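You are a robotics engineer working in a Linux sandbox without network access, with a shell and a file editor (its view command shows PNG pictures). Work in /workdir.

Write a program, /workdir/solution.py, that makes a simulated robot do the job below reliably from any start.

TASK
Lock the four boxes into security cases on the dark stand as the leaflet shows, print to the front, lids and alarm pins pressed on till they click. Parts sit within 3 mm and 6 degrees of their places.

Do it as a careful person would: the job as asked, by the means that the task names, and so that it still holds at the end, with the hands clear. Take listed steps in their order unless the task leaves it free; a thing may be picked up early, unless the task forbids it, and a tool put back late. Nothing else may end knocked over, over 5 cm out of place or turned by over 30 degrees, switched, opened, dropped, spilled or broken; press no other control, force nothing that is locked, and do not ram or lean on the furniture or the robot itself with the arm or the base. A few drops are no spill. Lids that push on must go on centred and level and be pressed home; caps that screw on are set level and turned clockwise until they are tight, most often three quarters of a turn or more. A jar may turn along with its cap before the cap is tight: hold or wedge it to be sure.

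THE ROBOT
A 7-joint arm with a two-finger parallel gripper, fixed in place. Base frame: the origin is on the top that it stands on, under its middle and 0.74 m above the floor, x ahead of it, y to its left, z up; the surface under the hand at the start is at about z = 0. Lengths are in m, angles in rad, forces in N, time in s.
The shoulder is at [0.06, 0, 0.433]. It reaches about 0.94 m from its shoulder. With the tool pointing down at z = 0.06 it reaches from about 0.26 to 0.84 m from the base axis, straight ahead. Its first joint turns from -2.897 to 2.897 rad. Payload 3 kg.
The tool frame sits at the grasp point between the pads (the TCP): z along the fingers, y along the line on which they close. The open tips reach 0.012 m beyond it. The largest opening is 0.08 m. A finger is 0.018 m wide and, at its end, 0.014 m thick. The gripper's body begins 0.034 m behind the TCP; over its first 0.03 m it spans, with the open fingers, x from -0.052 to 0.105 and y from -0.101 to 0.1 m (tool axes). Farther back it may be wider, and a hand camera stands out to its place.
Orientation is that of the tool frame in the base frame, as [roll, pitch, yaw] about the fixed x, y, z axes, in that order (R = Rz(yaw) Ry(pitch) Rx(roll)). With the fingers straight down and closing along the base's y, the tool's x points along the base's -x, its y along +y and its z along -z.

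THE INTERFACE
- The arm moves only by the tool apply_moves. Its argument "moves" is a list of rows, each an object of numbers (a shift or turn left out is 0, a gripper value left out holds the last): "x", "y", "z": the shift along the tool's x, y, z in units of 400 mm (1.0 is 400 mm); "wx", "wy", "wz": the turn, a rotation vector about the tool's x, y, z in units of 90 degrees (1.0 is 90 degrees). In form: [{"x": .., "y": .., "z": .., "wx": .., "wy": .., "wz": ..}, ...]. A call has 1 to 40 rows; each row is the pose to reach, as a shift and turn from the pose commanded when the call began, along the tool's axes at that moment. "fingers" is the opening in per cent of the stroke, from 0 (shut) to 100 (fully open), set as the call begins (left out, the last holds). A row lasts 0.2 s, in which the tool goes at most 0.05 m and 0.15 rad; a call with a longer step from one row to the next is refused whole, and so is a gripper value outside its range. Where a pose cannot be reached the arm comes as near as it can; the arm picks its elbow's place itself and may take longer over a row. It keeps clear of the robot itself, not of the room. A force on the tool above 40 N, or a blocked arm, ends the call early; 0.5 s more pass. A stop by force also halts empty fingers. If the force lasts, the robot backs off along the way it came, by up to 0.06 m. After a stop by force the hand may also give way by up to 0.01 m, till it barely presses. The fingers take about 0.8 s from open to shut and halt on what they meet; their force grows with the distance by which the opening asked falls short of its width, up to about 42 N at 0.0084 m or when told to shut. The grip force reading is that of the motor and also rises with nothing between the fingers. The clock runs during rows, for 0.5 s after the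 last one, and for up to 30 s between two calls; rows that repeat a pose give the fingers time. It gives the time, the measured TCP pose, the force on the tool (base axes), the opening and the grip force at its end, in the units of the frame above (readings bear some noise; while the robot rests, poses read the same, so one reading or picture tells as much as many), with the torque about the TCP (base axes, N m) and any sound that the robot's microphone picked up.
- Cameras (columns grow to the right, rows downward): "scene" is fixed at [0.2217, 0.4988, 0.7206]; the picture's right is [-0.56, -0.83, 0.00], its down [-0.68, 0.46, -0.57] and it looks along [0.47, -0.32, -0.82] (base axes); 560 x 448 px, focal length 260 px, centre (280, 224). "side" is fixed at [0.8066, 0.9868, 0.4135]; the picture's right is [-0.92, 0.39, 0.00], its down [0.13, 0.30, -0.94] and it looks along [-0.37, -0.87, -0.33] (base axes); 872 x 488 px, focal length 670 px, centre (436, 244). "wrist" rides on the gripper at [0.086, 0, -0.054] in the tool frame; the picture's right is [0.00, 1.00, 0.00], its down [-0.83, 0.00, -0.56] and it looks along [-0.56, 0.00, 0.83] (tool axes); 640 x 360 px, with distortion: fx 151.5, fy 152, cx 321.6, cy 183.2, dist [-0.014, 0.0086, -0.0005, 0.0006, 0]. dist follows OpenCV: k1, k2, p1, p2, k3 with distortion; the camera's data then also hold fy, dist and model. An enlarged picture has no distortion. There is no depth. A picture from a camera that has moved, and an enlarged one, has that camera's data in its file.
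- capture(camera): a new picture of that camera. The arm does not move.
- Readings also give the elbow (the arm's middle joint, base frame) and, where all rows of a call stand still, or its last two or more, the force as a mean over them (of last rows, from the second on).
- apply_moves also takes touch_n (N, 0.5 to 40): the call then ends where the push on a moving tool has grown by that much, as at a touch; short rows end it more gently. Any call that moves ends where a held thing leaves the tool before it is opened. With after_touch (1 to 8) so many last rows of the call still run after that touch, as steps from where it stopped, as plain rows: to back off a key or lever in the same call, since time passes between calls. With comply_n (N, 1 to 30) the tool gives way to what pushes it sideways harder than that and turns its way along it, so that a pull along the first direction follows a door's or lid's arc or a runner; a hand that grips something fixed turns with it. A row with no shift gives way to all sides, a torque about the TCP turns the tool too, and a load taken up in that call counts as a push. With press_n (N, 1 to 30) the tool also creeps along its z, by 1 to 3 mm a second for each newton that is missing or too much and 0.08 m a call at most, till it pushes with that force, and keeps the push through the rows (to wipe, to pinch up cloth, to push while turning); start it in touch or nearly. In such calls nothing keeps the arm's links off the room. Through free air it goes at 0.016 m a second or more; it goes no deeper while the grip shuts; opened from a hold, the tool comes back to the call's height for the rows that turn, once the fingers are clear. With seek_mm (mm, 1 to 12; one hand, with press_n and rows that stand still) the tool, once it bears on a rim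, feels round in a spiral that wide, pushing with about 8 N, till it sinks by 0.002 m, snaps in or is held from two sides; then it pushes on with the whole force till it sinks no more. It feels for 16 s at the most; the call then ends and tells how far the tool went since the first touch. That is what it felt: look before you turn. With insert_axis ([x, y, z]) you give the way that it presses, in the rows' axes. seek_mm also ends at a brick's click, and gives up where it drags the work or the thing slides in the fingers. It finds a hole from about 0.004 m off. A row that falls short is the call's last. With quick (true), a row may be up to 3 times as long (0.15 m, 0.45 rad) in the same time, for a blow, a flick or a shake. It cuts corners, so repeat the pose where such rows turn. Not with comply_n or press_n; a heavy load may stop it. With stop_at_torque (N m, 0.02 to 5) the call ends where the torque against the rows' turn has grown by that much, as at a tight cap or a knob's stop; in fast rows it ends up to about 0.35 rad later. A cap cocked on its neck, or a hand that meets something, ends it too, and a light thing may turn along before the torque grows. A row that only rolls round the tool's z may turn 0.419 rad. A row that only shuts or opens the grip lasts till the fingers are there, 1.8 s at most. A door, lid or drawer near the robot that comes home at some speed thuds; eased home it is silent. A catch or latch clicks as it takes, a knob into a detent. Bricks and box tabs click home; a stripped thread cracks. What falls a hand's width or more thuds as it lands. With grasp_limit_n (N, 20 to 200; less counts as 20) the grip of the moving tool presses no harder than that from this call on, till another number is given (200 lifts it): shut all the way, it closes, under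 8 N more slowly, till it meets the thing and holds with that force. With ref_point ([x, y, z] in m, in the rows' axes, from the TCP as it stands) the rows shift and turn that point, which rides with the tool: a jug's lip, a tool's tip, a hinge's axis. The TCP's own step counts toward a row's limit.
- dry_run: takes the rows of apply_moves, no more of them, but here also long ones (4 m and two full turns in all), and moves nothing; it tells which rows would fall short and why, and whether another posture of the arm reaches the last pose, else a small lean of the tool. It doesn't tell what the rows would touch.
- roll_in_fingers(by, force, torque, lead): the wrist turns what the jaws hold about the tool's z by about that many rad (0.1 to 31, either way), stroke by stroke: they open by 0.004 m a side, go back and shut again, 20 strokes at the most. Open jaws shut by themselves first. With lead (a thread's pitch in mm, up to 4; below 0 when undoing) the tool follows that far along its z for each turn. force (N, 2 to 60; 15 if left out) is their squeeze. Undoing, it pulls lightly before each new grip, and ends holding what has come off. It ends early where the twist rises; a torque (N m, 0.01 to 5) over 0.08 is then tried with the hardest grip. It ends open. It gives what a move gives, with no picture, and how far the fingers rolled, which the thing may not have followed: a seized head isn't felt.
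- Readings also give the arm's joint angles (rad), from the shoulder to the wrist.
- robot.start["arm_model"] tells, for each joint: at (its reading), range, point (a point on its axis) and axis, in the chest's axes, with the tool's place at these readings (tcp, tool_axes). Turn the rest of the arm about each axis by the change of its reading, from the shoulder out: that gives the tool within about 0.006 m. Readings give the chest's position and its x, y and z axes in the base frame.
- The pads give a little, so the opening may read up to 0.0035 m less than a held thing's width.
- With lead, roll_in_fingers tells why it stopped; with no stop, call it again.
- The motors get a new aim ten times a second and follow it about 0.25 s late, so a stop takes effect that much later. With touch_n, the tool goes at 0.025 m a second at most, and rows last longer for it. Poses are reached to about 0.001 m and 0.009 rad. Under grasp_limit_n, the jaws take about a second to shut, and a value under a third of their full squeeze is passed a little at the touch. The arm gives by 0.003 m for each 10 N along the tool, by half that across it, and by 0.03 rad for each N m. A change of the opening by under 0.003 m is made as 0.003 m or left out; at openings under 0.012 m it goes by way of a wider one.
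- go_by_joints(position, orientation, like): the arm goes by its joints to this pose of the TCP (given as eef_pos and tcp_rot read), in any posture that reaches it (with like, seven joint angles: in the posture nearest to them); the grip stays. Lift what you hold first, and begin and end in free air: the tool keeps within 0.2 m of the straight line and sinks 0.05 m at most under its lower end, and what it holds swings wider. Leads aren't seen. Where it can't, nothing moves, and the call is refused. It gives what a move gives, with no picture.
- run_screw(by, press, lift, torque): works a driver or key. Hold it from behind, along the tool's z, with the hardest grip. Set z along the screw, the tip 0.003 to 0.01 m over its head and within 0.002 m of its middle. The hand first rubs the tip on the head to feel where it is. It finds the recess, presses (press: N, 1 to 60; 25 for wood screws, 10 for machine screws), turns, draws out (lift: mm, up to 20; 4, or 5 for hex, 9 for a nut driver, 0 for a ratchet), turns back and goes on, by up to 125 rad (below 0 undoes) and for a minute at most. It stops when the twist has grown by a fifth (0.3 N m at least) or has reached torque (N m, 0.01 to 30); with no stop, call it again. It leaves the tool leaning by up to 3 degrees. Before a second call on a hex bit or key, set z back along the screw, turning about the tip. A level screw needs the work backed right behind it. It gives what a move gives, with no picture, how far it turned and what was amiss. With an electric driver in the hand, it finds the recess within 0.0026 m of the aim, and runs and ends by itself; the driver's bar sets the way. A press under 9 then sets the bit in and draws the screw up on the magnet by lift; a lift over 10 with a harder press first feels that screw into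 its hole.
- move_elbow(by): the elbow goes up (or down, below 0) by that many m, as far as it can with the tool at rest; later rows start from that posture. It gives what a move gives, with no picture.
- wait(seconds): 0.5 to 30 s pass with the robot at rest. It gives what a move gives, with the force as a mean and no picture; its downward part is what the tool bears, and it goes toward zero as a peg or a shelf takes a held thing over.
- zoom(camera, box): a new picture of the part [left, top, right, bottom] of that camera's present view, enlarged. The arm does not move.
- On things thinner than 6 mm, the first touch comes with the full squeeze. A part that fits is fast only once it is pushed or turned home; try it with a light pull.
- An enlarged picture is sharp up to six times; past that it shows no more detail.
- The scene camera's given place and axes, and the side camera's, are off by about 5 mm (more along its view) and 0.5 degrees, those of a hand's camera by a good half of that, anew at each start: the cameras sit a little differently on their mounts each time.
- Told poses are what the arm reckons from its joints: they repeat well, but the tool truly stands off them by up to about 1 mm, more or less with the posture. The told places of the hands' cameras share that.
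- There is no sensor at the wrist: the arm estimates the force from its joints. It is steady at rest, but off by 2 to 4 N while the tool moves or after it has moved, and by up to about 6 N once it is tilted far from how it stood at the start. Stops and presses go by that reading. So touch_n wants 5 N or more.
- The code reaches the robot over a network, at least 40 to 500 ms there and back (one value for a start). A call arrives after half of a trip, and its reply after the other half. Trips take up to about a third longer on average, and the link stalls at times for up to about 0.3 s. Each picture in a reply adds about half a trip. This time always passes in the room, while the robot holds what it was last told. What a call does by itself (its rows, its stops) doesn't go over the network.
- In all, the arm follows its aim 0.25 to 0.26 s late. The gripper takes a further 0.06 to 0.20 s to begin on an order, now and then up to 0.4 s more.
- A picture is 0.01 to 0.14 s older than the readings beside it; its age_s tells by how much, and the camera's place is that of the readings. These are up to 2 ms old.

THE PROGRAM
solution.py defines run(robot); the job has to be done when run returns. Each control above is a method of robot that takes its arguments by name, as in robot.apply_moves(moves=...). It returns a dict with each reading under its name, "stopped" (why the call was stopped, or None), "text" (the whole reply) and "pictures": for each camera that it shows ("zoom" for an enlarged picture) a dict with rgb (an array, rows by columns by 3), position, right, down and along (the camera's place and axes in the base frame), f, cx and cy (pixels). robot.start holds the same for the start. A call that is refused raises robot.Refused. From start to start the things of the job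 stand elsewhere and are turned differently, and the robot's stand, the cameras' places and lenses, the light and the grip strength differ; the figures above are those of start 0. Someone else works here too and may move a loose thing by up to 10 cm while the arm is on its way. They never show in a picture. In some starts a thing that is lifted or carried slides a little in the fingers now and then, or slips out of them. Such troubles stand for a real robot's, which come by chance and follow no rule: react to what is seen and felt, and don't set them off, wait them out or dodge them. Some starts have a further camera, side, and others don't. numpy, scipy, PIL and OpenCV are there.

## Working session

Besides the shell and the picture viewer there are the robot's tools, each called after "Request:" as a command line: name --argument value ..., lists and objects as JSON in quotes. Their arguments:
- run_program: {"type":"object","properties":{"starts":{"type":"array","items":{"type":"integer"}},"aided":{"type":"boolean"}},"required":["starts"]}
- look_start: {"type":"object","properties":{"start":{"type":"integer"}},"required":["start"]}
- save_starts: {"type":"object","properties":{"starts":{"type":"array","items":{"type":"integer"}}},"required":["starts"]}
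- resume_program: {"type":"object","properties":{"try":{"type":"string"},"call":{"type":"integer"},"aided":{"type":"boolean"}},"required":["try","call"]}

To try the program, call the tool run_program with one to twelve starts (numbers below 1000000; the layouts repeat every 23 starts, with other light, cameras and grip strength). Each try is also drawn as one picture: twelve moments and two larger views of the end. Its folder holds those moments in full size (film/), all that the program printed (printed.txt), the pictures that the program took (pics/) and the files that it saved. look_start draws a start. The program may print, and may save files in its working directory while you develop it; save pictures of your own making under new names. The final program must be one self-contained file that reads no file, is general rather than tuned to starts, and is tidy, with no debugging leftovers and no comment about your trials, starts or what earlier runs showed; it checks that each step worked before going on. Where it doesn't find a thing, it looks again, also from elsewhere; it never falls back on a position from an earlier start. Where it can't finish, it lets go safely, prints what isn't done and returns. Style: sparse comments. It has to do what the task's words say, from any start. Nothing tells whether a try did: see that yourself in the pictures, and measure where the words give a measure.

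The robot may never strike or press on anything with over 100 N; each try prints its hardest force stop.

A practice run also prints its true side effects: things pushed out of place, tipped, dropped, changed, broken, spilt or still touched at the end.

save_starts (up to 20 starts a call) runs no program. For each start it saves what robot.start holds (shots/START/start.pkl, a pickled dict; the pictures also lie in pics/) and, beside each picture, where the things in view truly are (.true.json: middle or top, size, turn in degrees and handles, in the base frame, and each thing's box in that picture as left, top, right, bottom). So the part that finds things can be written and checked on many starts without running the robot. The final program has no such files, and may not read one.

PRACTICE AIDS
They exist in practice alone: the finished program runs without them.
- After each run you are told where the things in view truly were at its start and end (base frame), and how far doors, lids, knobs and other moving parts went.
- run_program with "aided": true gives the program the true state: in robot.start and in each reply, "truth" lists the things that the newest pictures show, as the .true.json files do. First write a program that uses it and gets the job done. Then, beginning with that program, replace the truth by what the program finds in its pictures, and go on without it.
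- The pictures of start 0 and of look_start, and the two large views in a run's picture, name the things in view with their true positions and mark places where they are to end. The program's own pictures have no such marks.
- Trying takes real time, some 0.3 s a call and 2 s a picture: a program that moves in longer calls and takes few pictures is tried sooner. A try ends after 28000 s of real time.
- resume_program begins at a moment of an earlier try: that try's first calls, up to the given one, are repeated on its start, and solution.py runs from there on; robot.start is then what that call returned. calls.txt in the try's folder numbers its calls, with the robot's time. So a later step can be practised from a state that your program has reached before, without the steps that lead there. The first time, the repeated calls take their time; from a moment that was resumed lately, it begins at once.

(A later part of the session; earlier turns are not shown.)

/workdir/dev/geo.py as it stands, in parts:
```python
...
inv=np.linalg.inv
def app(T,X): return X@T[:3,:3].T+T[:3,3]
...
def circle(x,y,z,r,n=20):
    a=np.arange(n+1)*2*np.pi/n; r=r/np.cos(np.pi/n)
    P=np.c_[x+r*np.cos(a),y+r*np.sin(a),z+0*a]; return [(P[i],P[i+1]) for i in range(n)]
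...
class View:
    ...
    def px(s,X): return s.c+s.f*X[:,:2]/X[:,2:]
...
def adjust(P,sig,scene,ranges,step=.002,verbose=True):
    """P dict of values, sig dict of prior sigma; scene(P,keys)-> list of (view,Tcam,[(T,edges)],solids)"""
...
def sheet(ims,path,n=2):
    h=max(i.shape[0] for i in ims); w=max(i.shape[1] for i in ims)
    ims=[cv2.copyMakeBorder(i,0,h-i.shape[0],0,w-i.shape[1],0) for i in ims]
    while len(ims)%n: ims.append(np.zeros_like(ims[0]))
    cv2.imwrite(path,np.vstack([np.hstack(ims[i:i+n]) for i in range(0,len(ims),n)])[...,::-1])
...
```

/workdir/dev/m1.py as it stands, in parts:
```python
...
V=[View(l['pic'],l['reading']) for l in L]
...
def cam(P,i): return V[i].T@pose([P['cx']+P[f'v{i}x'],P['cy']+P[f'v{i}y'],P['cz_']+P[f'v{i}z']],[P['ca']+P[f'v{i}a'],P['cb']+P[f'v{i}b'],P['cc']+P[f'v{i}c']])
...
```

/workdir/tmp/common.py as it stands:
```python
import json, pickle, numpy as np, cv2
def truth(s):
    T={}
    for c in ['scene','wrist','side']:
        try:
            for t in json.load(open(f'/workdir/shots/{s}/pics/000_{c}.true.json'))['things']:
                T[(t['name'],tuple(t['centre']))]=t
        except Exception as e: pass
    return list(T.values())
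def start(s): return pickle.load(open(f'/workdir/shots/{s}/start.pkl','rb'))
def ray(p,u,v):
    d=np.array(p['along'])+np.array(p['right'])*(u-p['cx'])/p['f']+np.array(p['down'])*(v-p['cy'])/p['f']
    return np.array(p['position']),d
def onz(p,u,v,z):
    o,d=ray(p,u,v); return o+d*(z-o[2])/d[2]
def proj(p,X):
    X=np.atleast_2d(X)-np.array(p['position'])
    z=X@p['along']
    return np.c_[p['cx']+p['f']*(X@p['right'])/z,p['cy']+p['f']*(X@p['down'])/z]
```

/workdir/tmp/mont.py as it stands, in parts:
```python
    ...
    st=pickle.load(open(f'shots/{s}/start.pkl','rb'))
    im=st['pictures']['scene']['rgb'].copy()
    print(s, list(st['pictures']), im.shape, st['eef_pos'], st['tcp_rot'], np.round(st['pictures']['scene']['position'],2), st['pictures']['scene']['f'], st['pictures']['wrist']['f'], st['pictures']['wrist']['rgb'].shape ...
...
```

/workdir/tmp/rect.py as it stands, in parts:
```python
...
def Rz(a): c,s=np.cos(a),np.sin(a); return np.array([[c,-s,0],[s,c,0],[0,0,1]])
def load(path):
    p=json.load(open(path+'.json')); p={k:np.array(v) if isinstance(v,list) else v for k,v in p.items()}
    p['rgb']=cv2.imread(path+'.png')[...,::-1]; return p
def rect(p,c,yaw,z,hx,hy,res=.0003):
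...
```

View /workdir/tmp/a.png

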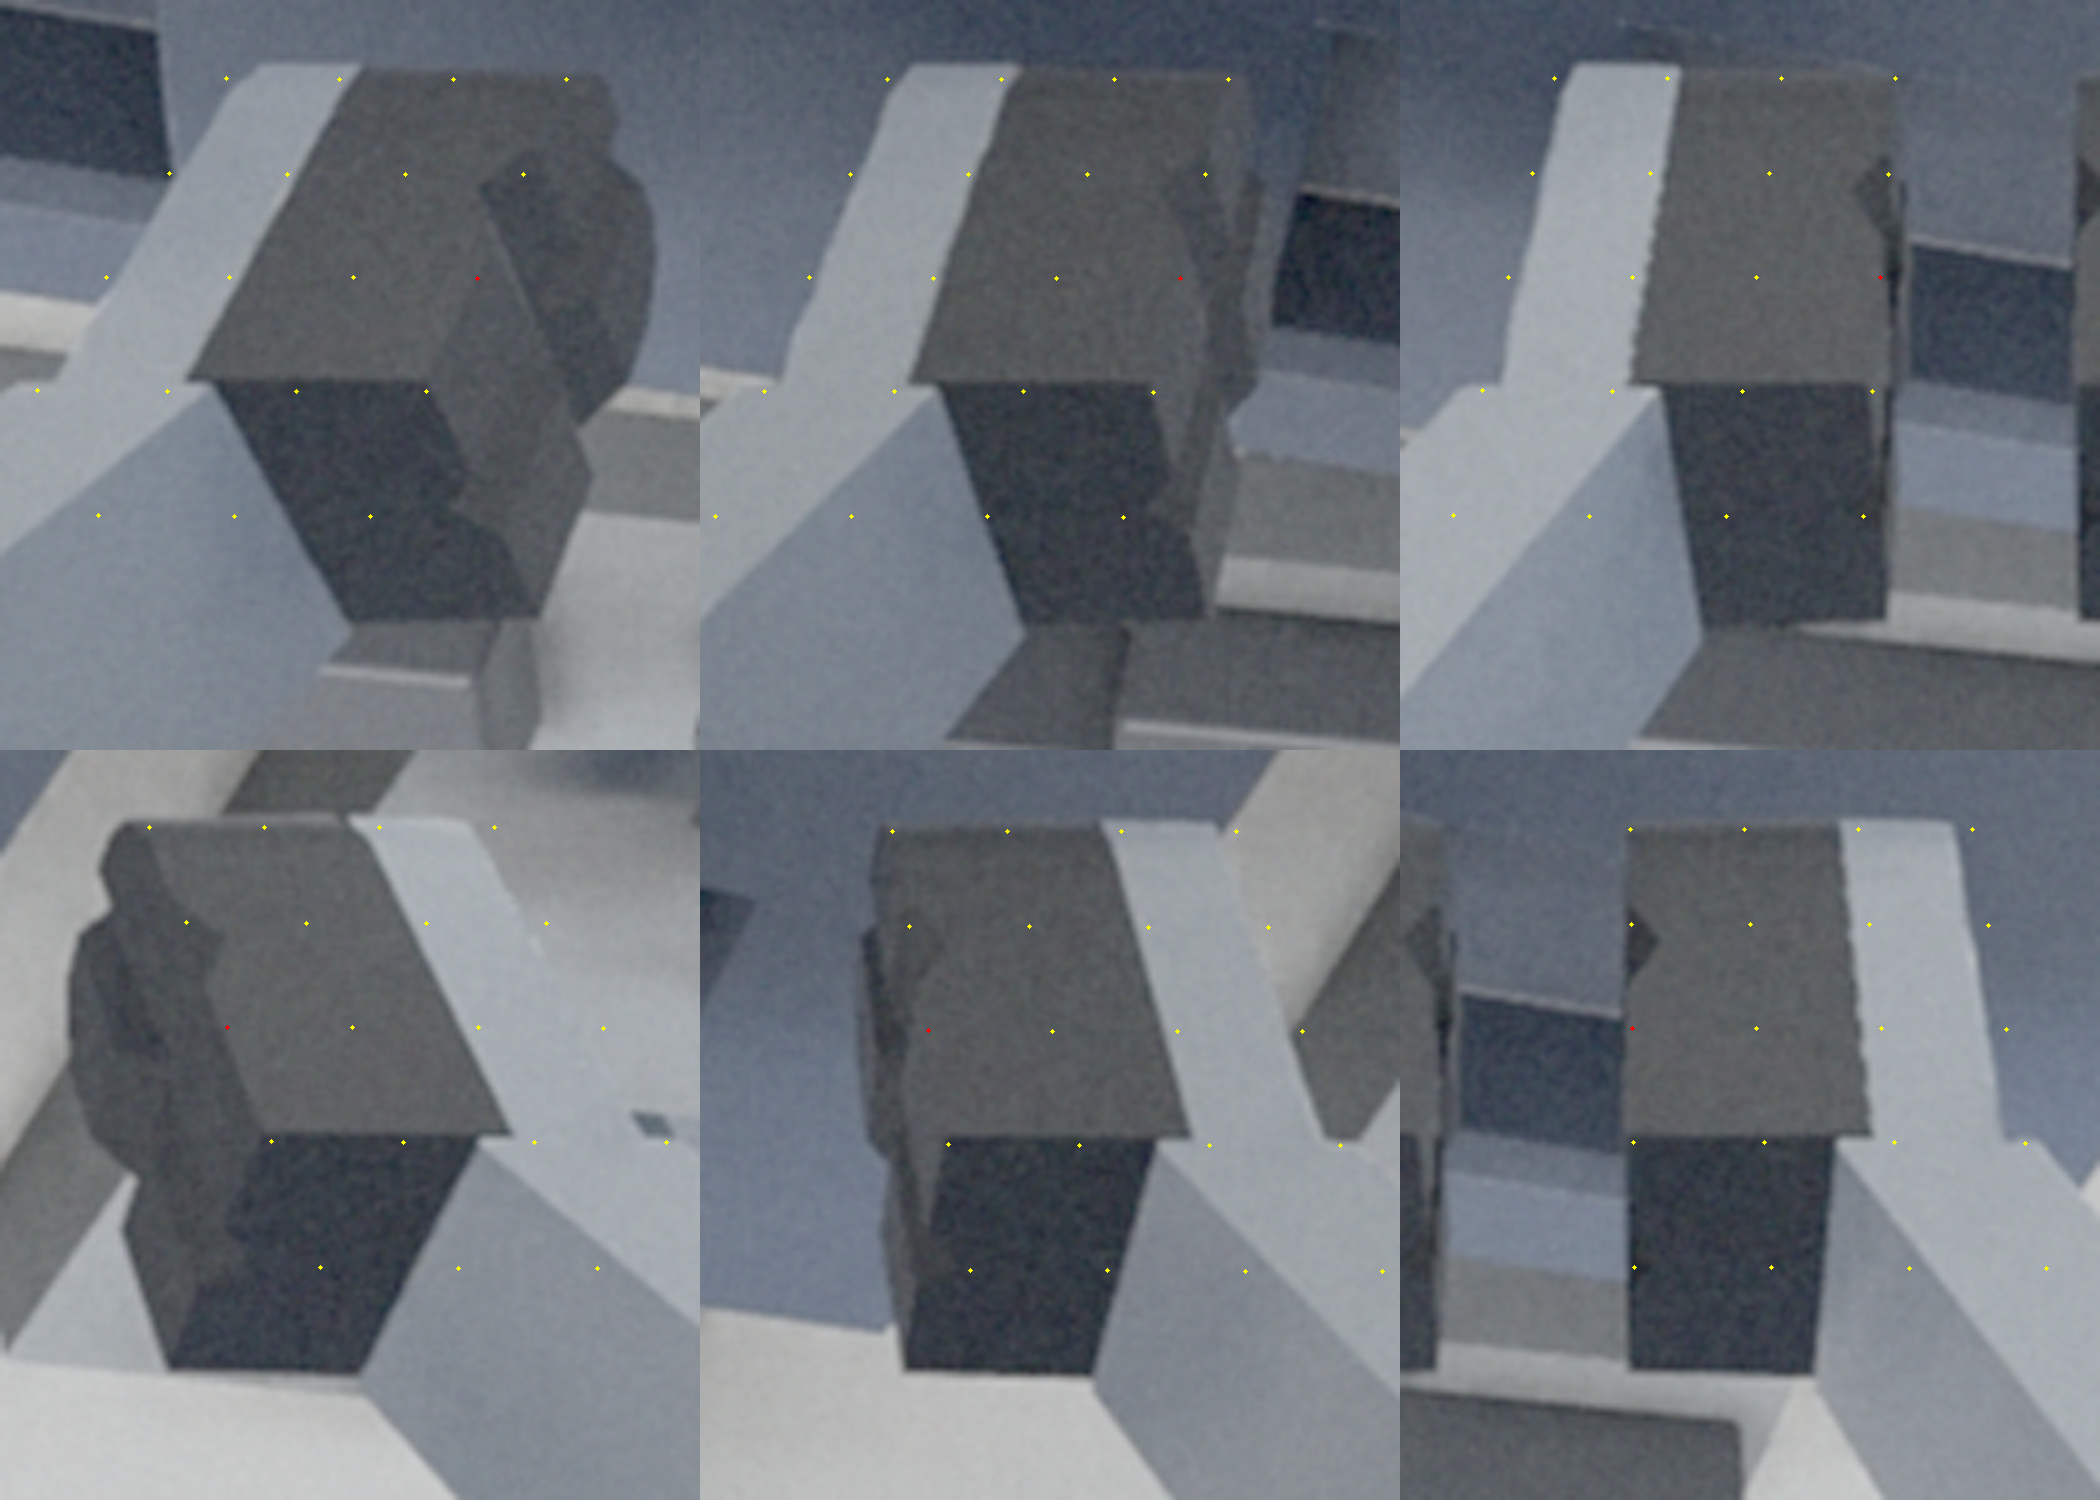

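```bash
cd /workdir/dev && cat > m4.py <<'E'
from geo import *
from m1 import V,cam
import m1
P=pickle.load(open('P1.pkl','rb'))
D=dict(fx=.009,fy=.009,fz0=-.0045,fz1=.0107,gy=.0078,bx=.009,oy=.0142,fx1=.009,fy1=.009)
P.update(D)
def fing(P,w):
    E=[]
    for s in (1,-1):
        y=lambda d:s*(w/2+d)
        E+=[((P['fx'],y(P['fy']),-.0035),(P['fx'],y(P['fy1']),.009)),
            ((P['fx'],y(.001),P['fz0']),(P['fx'],y(.007),P['fz0'])),
            ((.008,y(P['gy']),P['fz0']),(-.008,y(P['gy']),P['fz0'])),
            ((-P['bx'],y(.001),P['fz0']),(-P['bx'],y(.007),P['fz0'])),
            ((P['fx'],y(.0098),P['fz1']),(P['fx'],y(.0132),P['fz1'])),
            ((P['fx'],y(P['oy']),-.0035),(P['fx'],y(P['oy']),.009))]
    return E
def scene(P):
    out=m1.scene(P)
    for i in (6,7,8):
        Q=dict(P); Q.update({f'v{i}{a}':0 for a in 'xyzabc'})
        out.append((V[i],cam(Q,i),[(V[i].tool,fing(P,V[i].w))],[]))
    return out
sig=dict(sx=.002,sy=.002,sz=.001,sa=.02,cx=.004,cy=.004,cz_=.004,ca=.006,cb=.006,cc=.006)
for i in range(6):
    for a in 'xyzabc': sig[f'v{i}{a}']=.0002 if a in 'xyz' else .0007
sig.update({k:.001 for k in D if k!='fx1'})
P,sd=adjust(P,sig,scene,[3,2,2],step=.0007)
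print({k:(float(round(P[k]*1e3,2)),float(round(sd[k]*1e3,2))) for k in sig if k[0]!='v'})
E
python3 m4.py; cd /workdir; cat > tmp/leaf.py <<'E'
import sys; sys.path.insert(0,'tmp')
from common import *
from rect import Rz
def tri(obs):
    A=np.zeros((3,3)); b=np.zeros(3)
    for p,uv in obs:
        o,d=ray(p,*uv); d/=np.linalg.norm(d); M=np.eye(3)-np.outer(d,d); A+=M; b+=M@o
    return np.linalg.solve(A,b)
def loc(X,s):
    L=[t for t in truth(s) if 'lid' in t['name']]
    c=np.mean([t['centre'] for t in L],0); c[2]=0
    return ((X-c)@Rz(np.radians(L[0]['yaw']))).round(3)
P=start(0)['pictures']
print('TL',loc(tri([(P['scene'],(307,93)),(P['side'],(113,123))]),0))
print('BR',loc(tri([(P['scene'],(428,199)),(P['side'],(361,230))]),0))
print('BL',loc(tri([(P['scene'],(297,181)),(P['side'],(224,316))]),0))
P=start(2)['pictures']
print('TL',loc(tri([(P['scene'],(247,121)),(P['side'],(1005-872,135))]),2))
print('TR',loc(tri([(P['scene'],(334,121)),(P['side'],(1202-872,119))]),2))
print('BR',loc(tri([(P['scene'],(331,184)),(P['side'],(1265-872,260))]),2))
ims=[]
from rect import rect
for s in range(23):
    L=[t for t in truth(s) if 'lid' in t['name']]
    c=np.mean([t['centre'] for t in L],0); yaw=np.radians(L[0]['yaw'])
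    p=start(s)['pictures']['scene']
    im=rect(p,c,yaw,0.003,.25,.2,res=.0014)
    cv2.putText(im,str(s),(30,50),0,1,(255,255,0),2)
    ims.append(im)
ims.append(ims[0]*0)
cv2.imwrite('tmp/a.png',np.vstack([np.hstack(ims[i:i+6]) for i in range(0,24,6)])[...,::-1])
E
python3 tmp/leaf.py
```

```text
rng 3 n 10594 mad 0.125 in 0.89
rng 2 n 10603 mad 0.114 in 0.89
rng 2 n 10612 mad 0.113 in 0.89
{'sx': (370.46, 0.11), 'sy': (-217.5, 0.1), 'sz': (-0.66, 0.58), 'sa': (3061.21, 0.98), 'cx': (3.2, 0.1), 'cy': (-0.27, 0.34), 'cz_': (-2.89, 0.48), 'ca': (-3.02, 0.42), 'cb': (-6.64, 0.71), 'cc': (-0.67, 0.76), 'fx': (9.47, 0.13), 'fy': (9.3, 0.06), 'fz0': (-4.64, 0.57), 'fz1': (10.61, 0.58), 'gy': (8.13, 0.04), 'bx': (7.93, 0.17), 'oy': (14.26, 0.04), 'fy1': (9.32, 0.06)}
TL [-0.106  0.237  0.269]
BR [ 0.392  0.152 -0.022]
BL [-0.095  0.091  0.004]
TL [-0.146  0.236  0.262]
TR [0.269 0.218 0.264]
BR [0.268 0.076 0.003]
```

View /workdir/tmp/a.png

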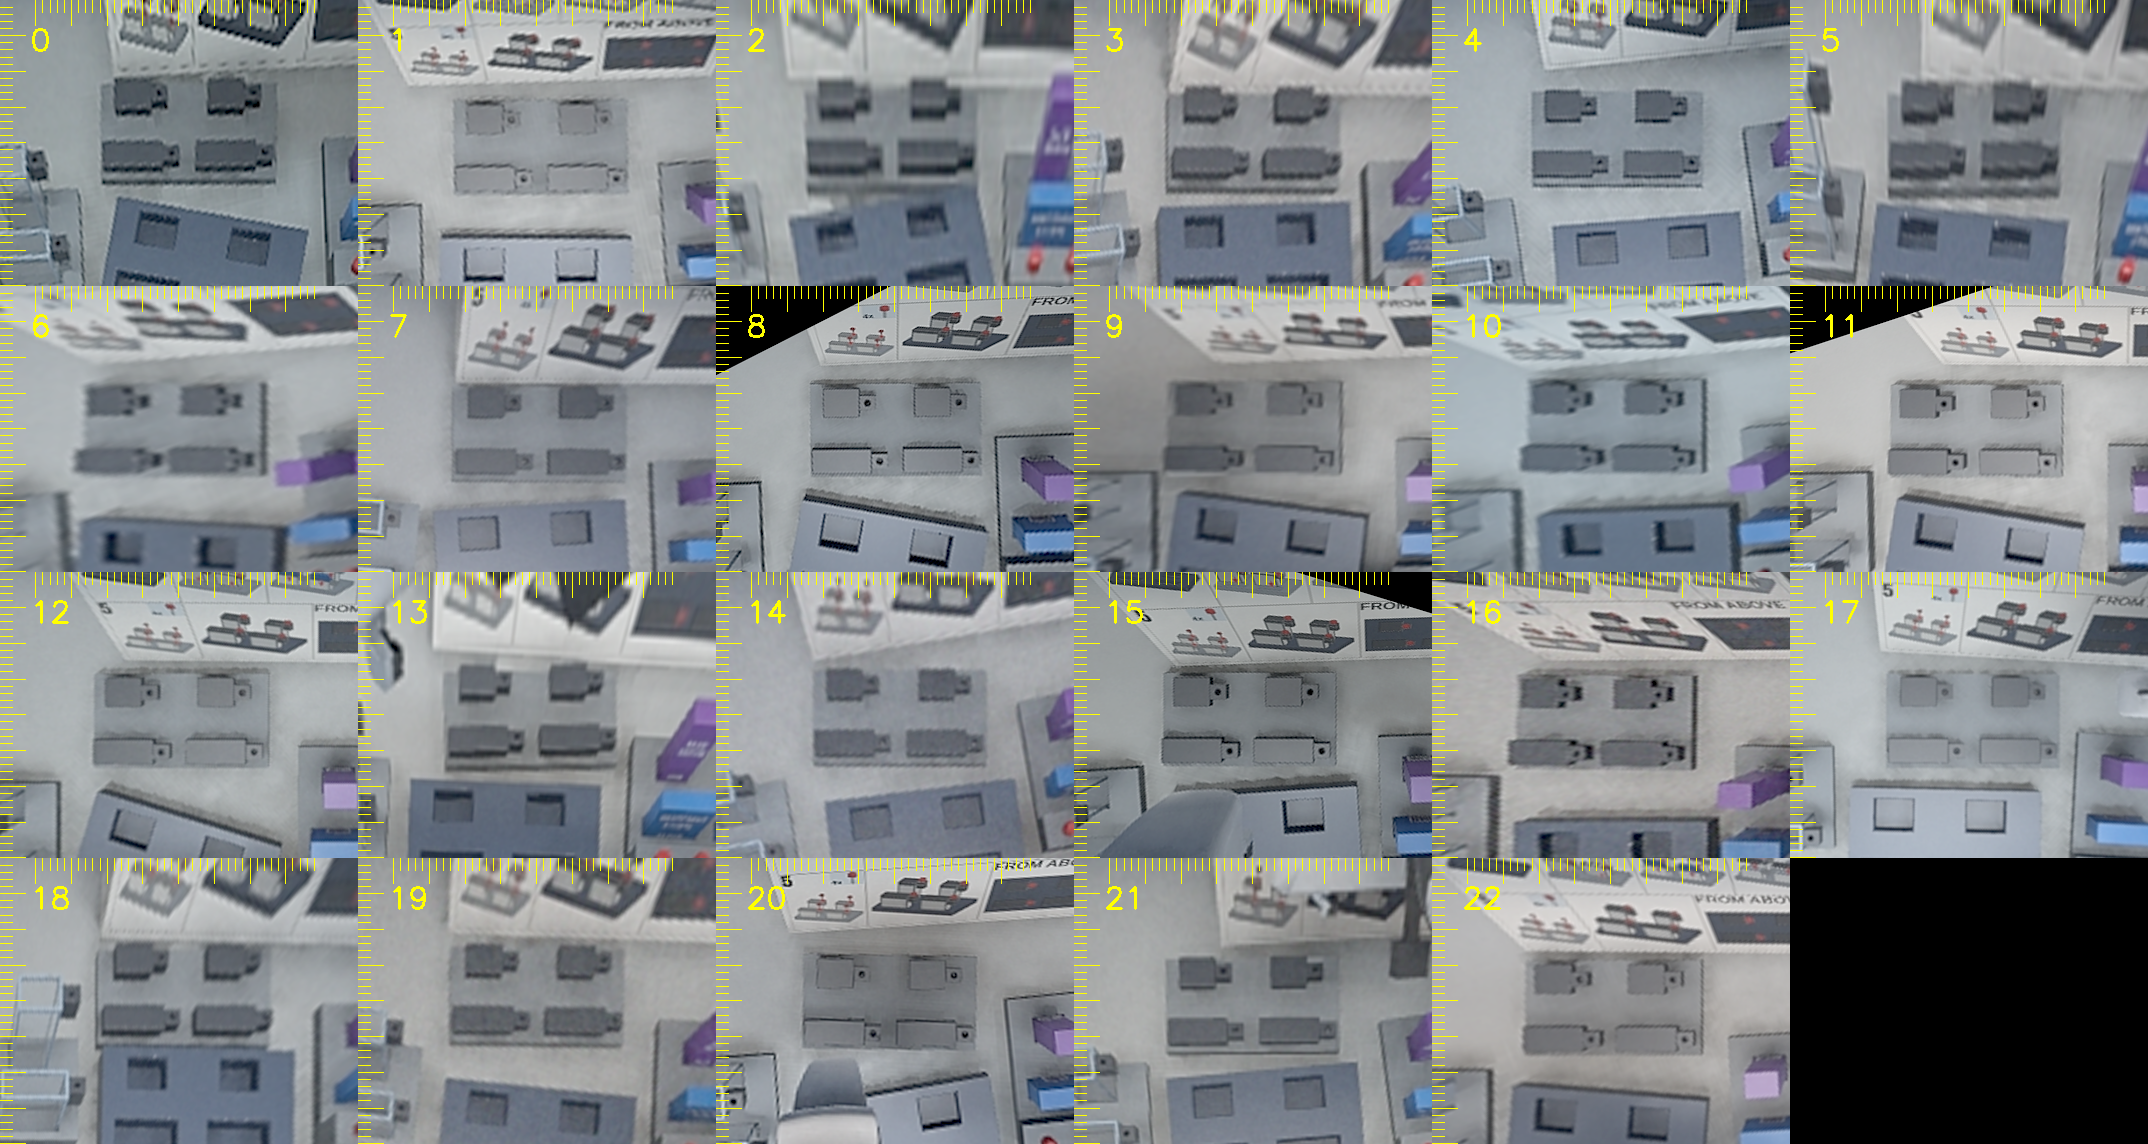

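```bash
cd /workdir
cat > solution.py <<'E'
import numpy as np, cv2, time, pickle
from scipy.spatial.transform import Rotation as Rot
def Rz(a): return Rot.from_euler('z',a).as_matrix()
def Ry(a): return Rot.from_euler('y',a).as_matrix()
def Rx(a): return Rot.from_euler('x',a).as_matrix()
def run(robot):
    S={'r':robot.start}
    log=[]
    def pose():
        r=S['r']; return np.array(r['eef_pos']),Rot.from_euler('xyz',r['tcp_rot']).as_matrix()
    def rows(p,R):
        p0,R0=pose()
        d=R0.T@(np.array(p)-p0); w=Rot.from_matrix(R0.T@R).as_rotvec()
        n=int(max(np.linalg.norm(d)/.03,np.linalg.norm(w)/.13))+1
        return [dict(zip(['x','y','z','wx','wy','wz'],map(float,np.r_[d/.4,w/(np.pi/2)]*min(k/n,1)))) for k in range(1,n+2)]
    def move(p,R,**kw):
        r=robot.apply_moves(moves=rows(p,R),**kw); S['r']=r
        p1,R1=pose()
        print('move err',((p1-p)*1e3).round(1),r['stopped'],r['wrist_force'],r['grip_width'],r['gripper_force'],r['time_s'])
        return r
    def go(p,R,like=None):
        kw={'like':like} if like else {}
        r=robot.go_by_joints(position=list(map(float,p)),orientation=list(map(float,Rot.from_matrix(R).as_euler('xyz'))),**kw); S['r']=r
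        p1,R1=pose()
        print('go err',((p1-p)*1e3).round(1),r['stopped'],r['joint angles'],r['time_s'])
        return r
    def zoom(X,k,name,cam='wrist'):
        if cam=='wrist':
            p0,R0=pose()
            c=R0.T@(np.array(X)-p0)-[.086,0,-.054]
            z=c@[-.5623,0,.8269]; u=321.6+151.5*c[1]/z; v=183.2+151.5*(c@[-.8269,0,-.5623])/z; W,H=640,360
        else:
            P=robot.start['pictures'][cam]; c=X-P['position']; z=c@P['along']; u=P['cx']+P['f']*(c@P['right'])/z; v=P['cy']+P['f']*(c@P['down'])/z; H,W=P['rgb'].shape[:2]
        w,h=W/2/k,H/2/k
        u=np.clip(u,w,W-w); v=np.clip(v,h,H-h)
        r=robot.zoom(camera=cam,box=[float(u-w),float(v-h),float(u+w),float(v+h)])
        log.append(dict(name=name,pic=r['pictures']['zoom'],reading={k:v for k,v in S['r'].items() if k!='pictures'}))
        pickle.dump(log,open('log.pkl','wb'))
    T=robot.start['truth']
    def tool(yaw,tilt=0): return Rz(yaw)@Ry(tilt)@Rx(np.pi)
    side=robot.start['pictures']['side']
    p=np.array([.45,.4,.2]); d=side['position']-p; az=np.arctan2(d[1],d[0])
    p[2]=side['position'][2]-.1
    print(go(p,tool(np.pi))['text'])
    for a in (az+np.pi/2,az+np.pi,az):
        go(p,tool(a)); zoom(p+[0,0,.07],2,'hand','side')
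    st=[t for t in T if 'stand' in t['name']][0]; c=np.array(st['centre']); yaw=np.radians(st['yaw'])
    go(c+[0,0,.25],tool(yaw),[.4,0,0,2.5,0,.6,0])
    try: zoom(c,1,'full')
    except Exception as e: print('full',e)
    pins=np.array([t['centre'] for t in T if 'pin' in t['name']]); o=np.argsort(pins[:,0]); pins=pins[o]
    byaw=np.radians([t for t in T if 'pin' in t['name']][0]['yaw'])
    for q in pins[:1]:
        az=np.arctan2(-q[1],.06-q[0])
        for tilt in (0,-.3,-.5,-.7):
            R=tool(az,tilt); p0,R0=pose()
            rr=[]
            for z in (.2,.12,.09,.052):
                d=R0.T@(np.r_[q[:2],z]-p0); w=Rot.from_matrix(R0.T@R).as_rotvec()
                rr.append(dict(zip(['x','y','z','wx','wy','wz'],map(float,np.r_[d/.4,w/(np.pi/2)]))))
            r=robot.dry_run(moves=rr); print('DRY',tilt,r['text'],list(r))
    q=pins[2]+(pins[2]-pins[0])/2; q[2]=.053
    R=tool(byaw+np.pi/2,0) 
    R=tool(byaw,0)
    go(q+[0,0,.17],R,[.2,0,0,2.9,0,.3,0])
    move(q+[0,0,.09],R,fingers=50); zoom(q-[0,0,.008],5,'pin')
    move(q+[0,0,.06],R,fingers=50); zoom(q-[0,0,.008],5,'pin')
    pickle.dump(log,open('log.pkl','wb'))
    R=tool(byaw-np.pi/2,0)
    move(q+[0,0,.1],R)
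    move(q+[0,0,.02],R); zoom(q-[0,0,.008],5,'pin')
    move(q-[0,0,.002],R,touch_n=8)
    r=move(*pose(),fingers=0); print(r['text'])
    zoom(q-[0,0,.008],5,'pinheld')
    move(q+[0,0,.05],R)
    p,_=pose(); zoom(p-[0,0,.015],5,'pinheld'); zoom(p-[0,0,.015],6,'pinheld','side')
    move(q+[0,0,.034],R); move(q+[0,0,.034],R)
    r=move(q-[0,0,.002],R,touch_n=8); print(r['text'])
    move(*pose(),fingers=50); move(q+[0,0,.12],R)
    t=min([t for t in T if 'long' in t['name']],key=lambda t:t['centre'][0]); yaw=np.radians(t['yaw']); q=np.array(t['centre'])-.011*Rz(yaw)[:,0]; q[2]=.026
    R=tool(yaw)
    go(q+[0,0,.15],R,[0,.3,0,2.3,0,.6,0])
    move(q+[0,0,.03],R,fingers=70); move(q+[0,0,.001],R,touch_n=8); r=move(*pose(),fingers=0)
    zoom(q+.015*R[:,0],3,'lidheld')
    move(q+[0,0,.12],R)
    p,_=pose(); zoom(p+.015*R[:,0],3,'lidheld'); zoom(p-[0,0,.01],6,'lidheld','side')
    R2=Rot.from_rotvec(np.cross([0,0,1],side['position']-p)/np.linalg.norm((side['position']-p)[:2])*-.6).as_matrix()@R
    move(q+[0,0,.2],R2); p,_=pose(); zoom(p-[0,0,.01],6,'lidheld','side')
    move(q+[0,0,.05],R); move(q+[0,0,.012],R)
    r=move(q,R,touch_n=8); print(r['text'])
    move(*pose(),fingers=70); move(q+[0,0,.12],R)
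E
```

```text
(no output)
```

Request:
run_program --starts '[3]' --aided true

```text
start 3: the program crashed; ended at 18 s after 14 calls; force stops 0; side effects: none; picture: runs/005_start3/film.png
truly, at the start (base frame, m): security case stand middle [0.493, 0.169, 0.013], turned -133.0 degrees; tall security case middle [0.778, 0.385, 0.055], turned -128.0 degrees; face serum box middle [0.412, -0.054, 0.049], turned -133.0 degrees; tall security case middle [0.702, 0.285, 0.055], turned -128.0 degrees; face serum box middle [0.344, -0.127, 0.049], turned -133.0 degrees; wide security case middle [0.714, 0.433, 0.039], turned -128.0 degrees; whitening strips box middle [0.354, 0.0, 0.033], turned -133.0 degrees; wide security case middle [0.638, 0.334, 0.039], turned -128.0 degrees; whitening strips box middle [0.286, -0.073, 0.033], turned -133.0 degrees; short case lid middle [0.689, 0.059, 0.016], turned -135.0 degrees; alarm pin middle [0.221, -0.047, 0.03], turned -133.0 degrees; short case lid middle [0.6, -0.029, 0.016], turned -135.0 degrees; alarm pin middle [0.255, -0.01, 0.03], turned -133.0 degrees; long case lid middle [0.632, 0.116, 0.016], turned -135.0 degrees; alarm pin middle [0.289, 0.026, 0.03], turned -133.0 degrees; long case lid middle [0.544, 0.027, 0.016], turned -135.0 degrees
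truly, at the end (base frame, m): security case stand middle [0.493, 0.169, 0.013], turned -133.0 degrees; tall security case middle [0.778, 0.385, 0.055], turned -128.0 degrees; face serum box middle [0.412, -0.054, 0.049], turned -133.0 degrees; tall security case middle [0.702, 0.285, 0.055], turned -128.0 degrees; face serum box middle [0.344, -0.127, 0.049], turned -133.0 degrees; wide security case middle [0.714, 0.433, 0.039], turned -128.0 degrees; whitening strips box middle [0.354, 0.0, 0.033], turned -133.0 degrees; wide security case middle [0.638, 0.334, 0.039], turned -128.0 degrees; whitening strips box middle [0.286, -0.073, 0.033], turned -133.0 degrees; short case lid middle [0.689, 0.059, 0.016], turned -135.0 degrees; alarm pin middle [0.221, -0.047, 0.03], turned -133.0 degrees; short case lid middle [0.6, -0.029, 0.016], turned -135.0 degrees; alarm pin middle [0.255, -0.01, 0.03], turned -133.0 degrees; long case lid middle [0.632, 0.116, 0.016], turned -135.0 degrees; alarm pin middle [0.289, 0.026, 0.03], turned -133.0 degrees; long case lid middle [0.544, 0.027, 0.016], turned -135.0 degrees
go err [0.1 0.3 0.4] None [0.635, 0.211, 0.164, 2.168, -0.051, 0.77, 0.833] 3.3
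time_s: 3.3
eef_pos: [0.4501, 0.4003, 0.2978]
tcp_rot: [-3.138, -0.002, -3.141]
wrist_force: [1.5, 1.8, 1.4]
ft_torque: [0.07, 0.09, -0.15]
grip_width: 0.08
gripper_force: 0.0
joint angles: [0.635, 0.211, 0.164, 2.168, -0.051, 0.77, 0.833]
elbow: [0.169, 0.098, 0.7252]
chest position: [0.0001, 0.0001, 0.433]
chest axes: [[1.0, 0.0, 0.0], [0.0, 1.0, 0.0], [0.0, 0.0, 1.0]]
go err [-0.4 -0.2  0.3] None [1.114, 0.216, -0.319, 2.173, 0.098, 0.764, 1.278] 4.8
go err [-0.3 -0.3 -0.4] None [0.401, 0.227, 0.403, 2.168, -0.129, 0.773, -0.136] 8.3
go err [-0.1  0.1 -0.3] None [-0.248, 0.435, 1.084, 2.147, -0.522, 0.853, -3.005] 13.1
go err [ 0.1 -0.4  0.5] None [-0.115, 0.049, 0.483, 2.515, -0.042, 0.583, -0.414] 17.4
DRY 0 would fall short: row 1, 2, 3, 4 (row 1: joint 4 at its end (1 is at the shoulder); short by 0.127 m and 0.401 rad; no clear posture reaches the last pose from here; it does with the tool turned by [0.14, 0.506, 0.0] rad about the base axes) ['stopped', 'text', 'would fall short', 'truth', 'pictures']
DRY -0.3 would fall short: row 1, 2, 3, 4 (row 1: joint 2, 4 at its end (1 is at the shoulder); short by 0.051 m and 0.157 rad; no clear posture reaches the last pose from here; it does with the tool turned by [-0.122, 0.227, 0.052] rad about the base axes) ['stopped', 'text', 'would fall short', 'truth', 'pictures']
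DRY -0.5 every row is in reach ['stopped', 'text', 'every row is in reach', 'truth', 'pictures']
DRY -0.7 every row is in reach ['stopped', 'text', 'every row is in reach', 'truth', 'pictures']
Traceback (most recent call last):
  File "solution.py", line 65, in run
    go(q+[0,0,.17],R,[.2,0,0,2.9,0,.3,0])
    ~~^^^^^^^^^^^^^^^^^^^^^^^^^^^^^^^^^^^
  File "solution.py", line 23, in go
    r=robot.go_by_joints(position=list(map(float,p)),orientation=list(map(float,Rot.from_matrix(R).as_euler('xyz'))),**kw); S['r']=r
Refused: it found no way there; nothing moved
```

```bash
cd /workdir/dev && cat > m5.py <<'E'
from geo import *
L=pickle.load(open('../runs/005_start3/log.pkl','rb'))
ims=[]
for l in L[:3]:
    v=View(l['pic'],l['reading'])
    T=inv(v.T)@v.tool
    eye=inv(T)[:3,3]; ax=0 if abs(eye[0])<abs(eye[1]) else 1
    print(eye.round(3))
    res=.0004
    A,Z=np.meshgrid(np.arange(-.14,.14,res),np.arange(-.24,.04,res))
    X=np.zeros((A.size,3)); X[:,ax]=A.ravel(); X[:,2]=Z.ravel()
    uv=v.px(app(T,X)).astype(np.float32).reshape(*A.shape,2)
    im=cv2.remap(v.rgb,uv[...,0],uv[...,1],cv2.INTER_CUBIC); im=(255*(im/255.)**.6).astype(np.uint8)
    for a in np.arange(-.14,.14,.02):
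        for z in np.arange(-.24,.04,.02):
            cv2.circle(im,(int((a+.14)/res+.5),int((z+.24)/res+.5)),2,(255,0,0) if abs(a)<1e-6 or abs(z)<1e-6 else (255,255,0),-1)
    ims.append(im)
print(L[3]['pic']['rgb'].shape,{k:v for k,v in L[3]['pic'].items() if k!='rgb'})
ims.append(L[3]['pic']['rgb'])
sheet(ims,'../tmp/a.png',2)
E
python3 m5.py
```

```text
[ 0.     0.688 -0.1  ]
[-0.688  0.    -0.102]
[ 0.687 -0.001 -0.102]
(358, 640, 3) {'position': array([0.4339, 0.1058, 0.3171]), 'right': array([-0.7299,  0.6837, -0.002 ]), 'down': array([0.5642, 0.6039, 0.563 ]), 'along': array([ 0.3861,  0.4098, -0.8265]), 'f': 151.0, 'cx': 321.7, 'cy': 181.9, 'age_s': 0.077}
```

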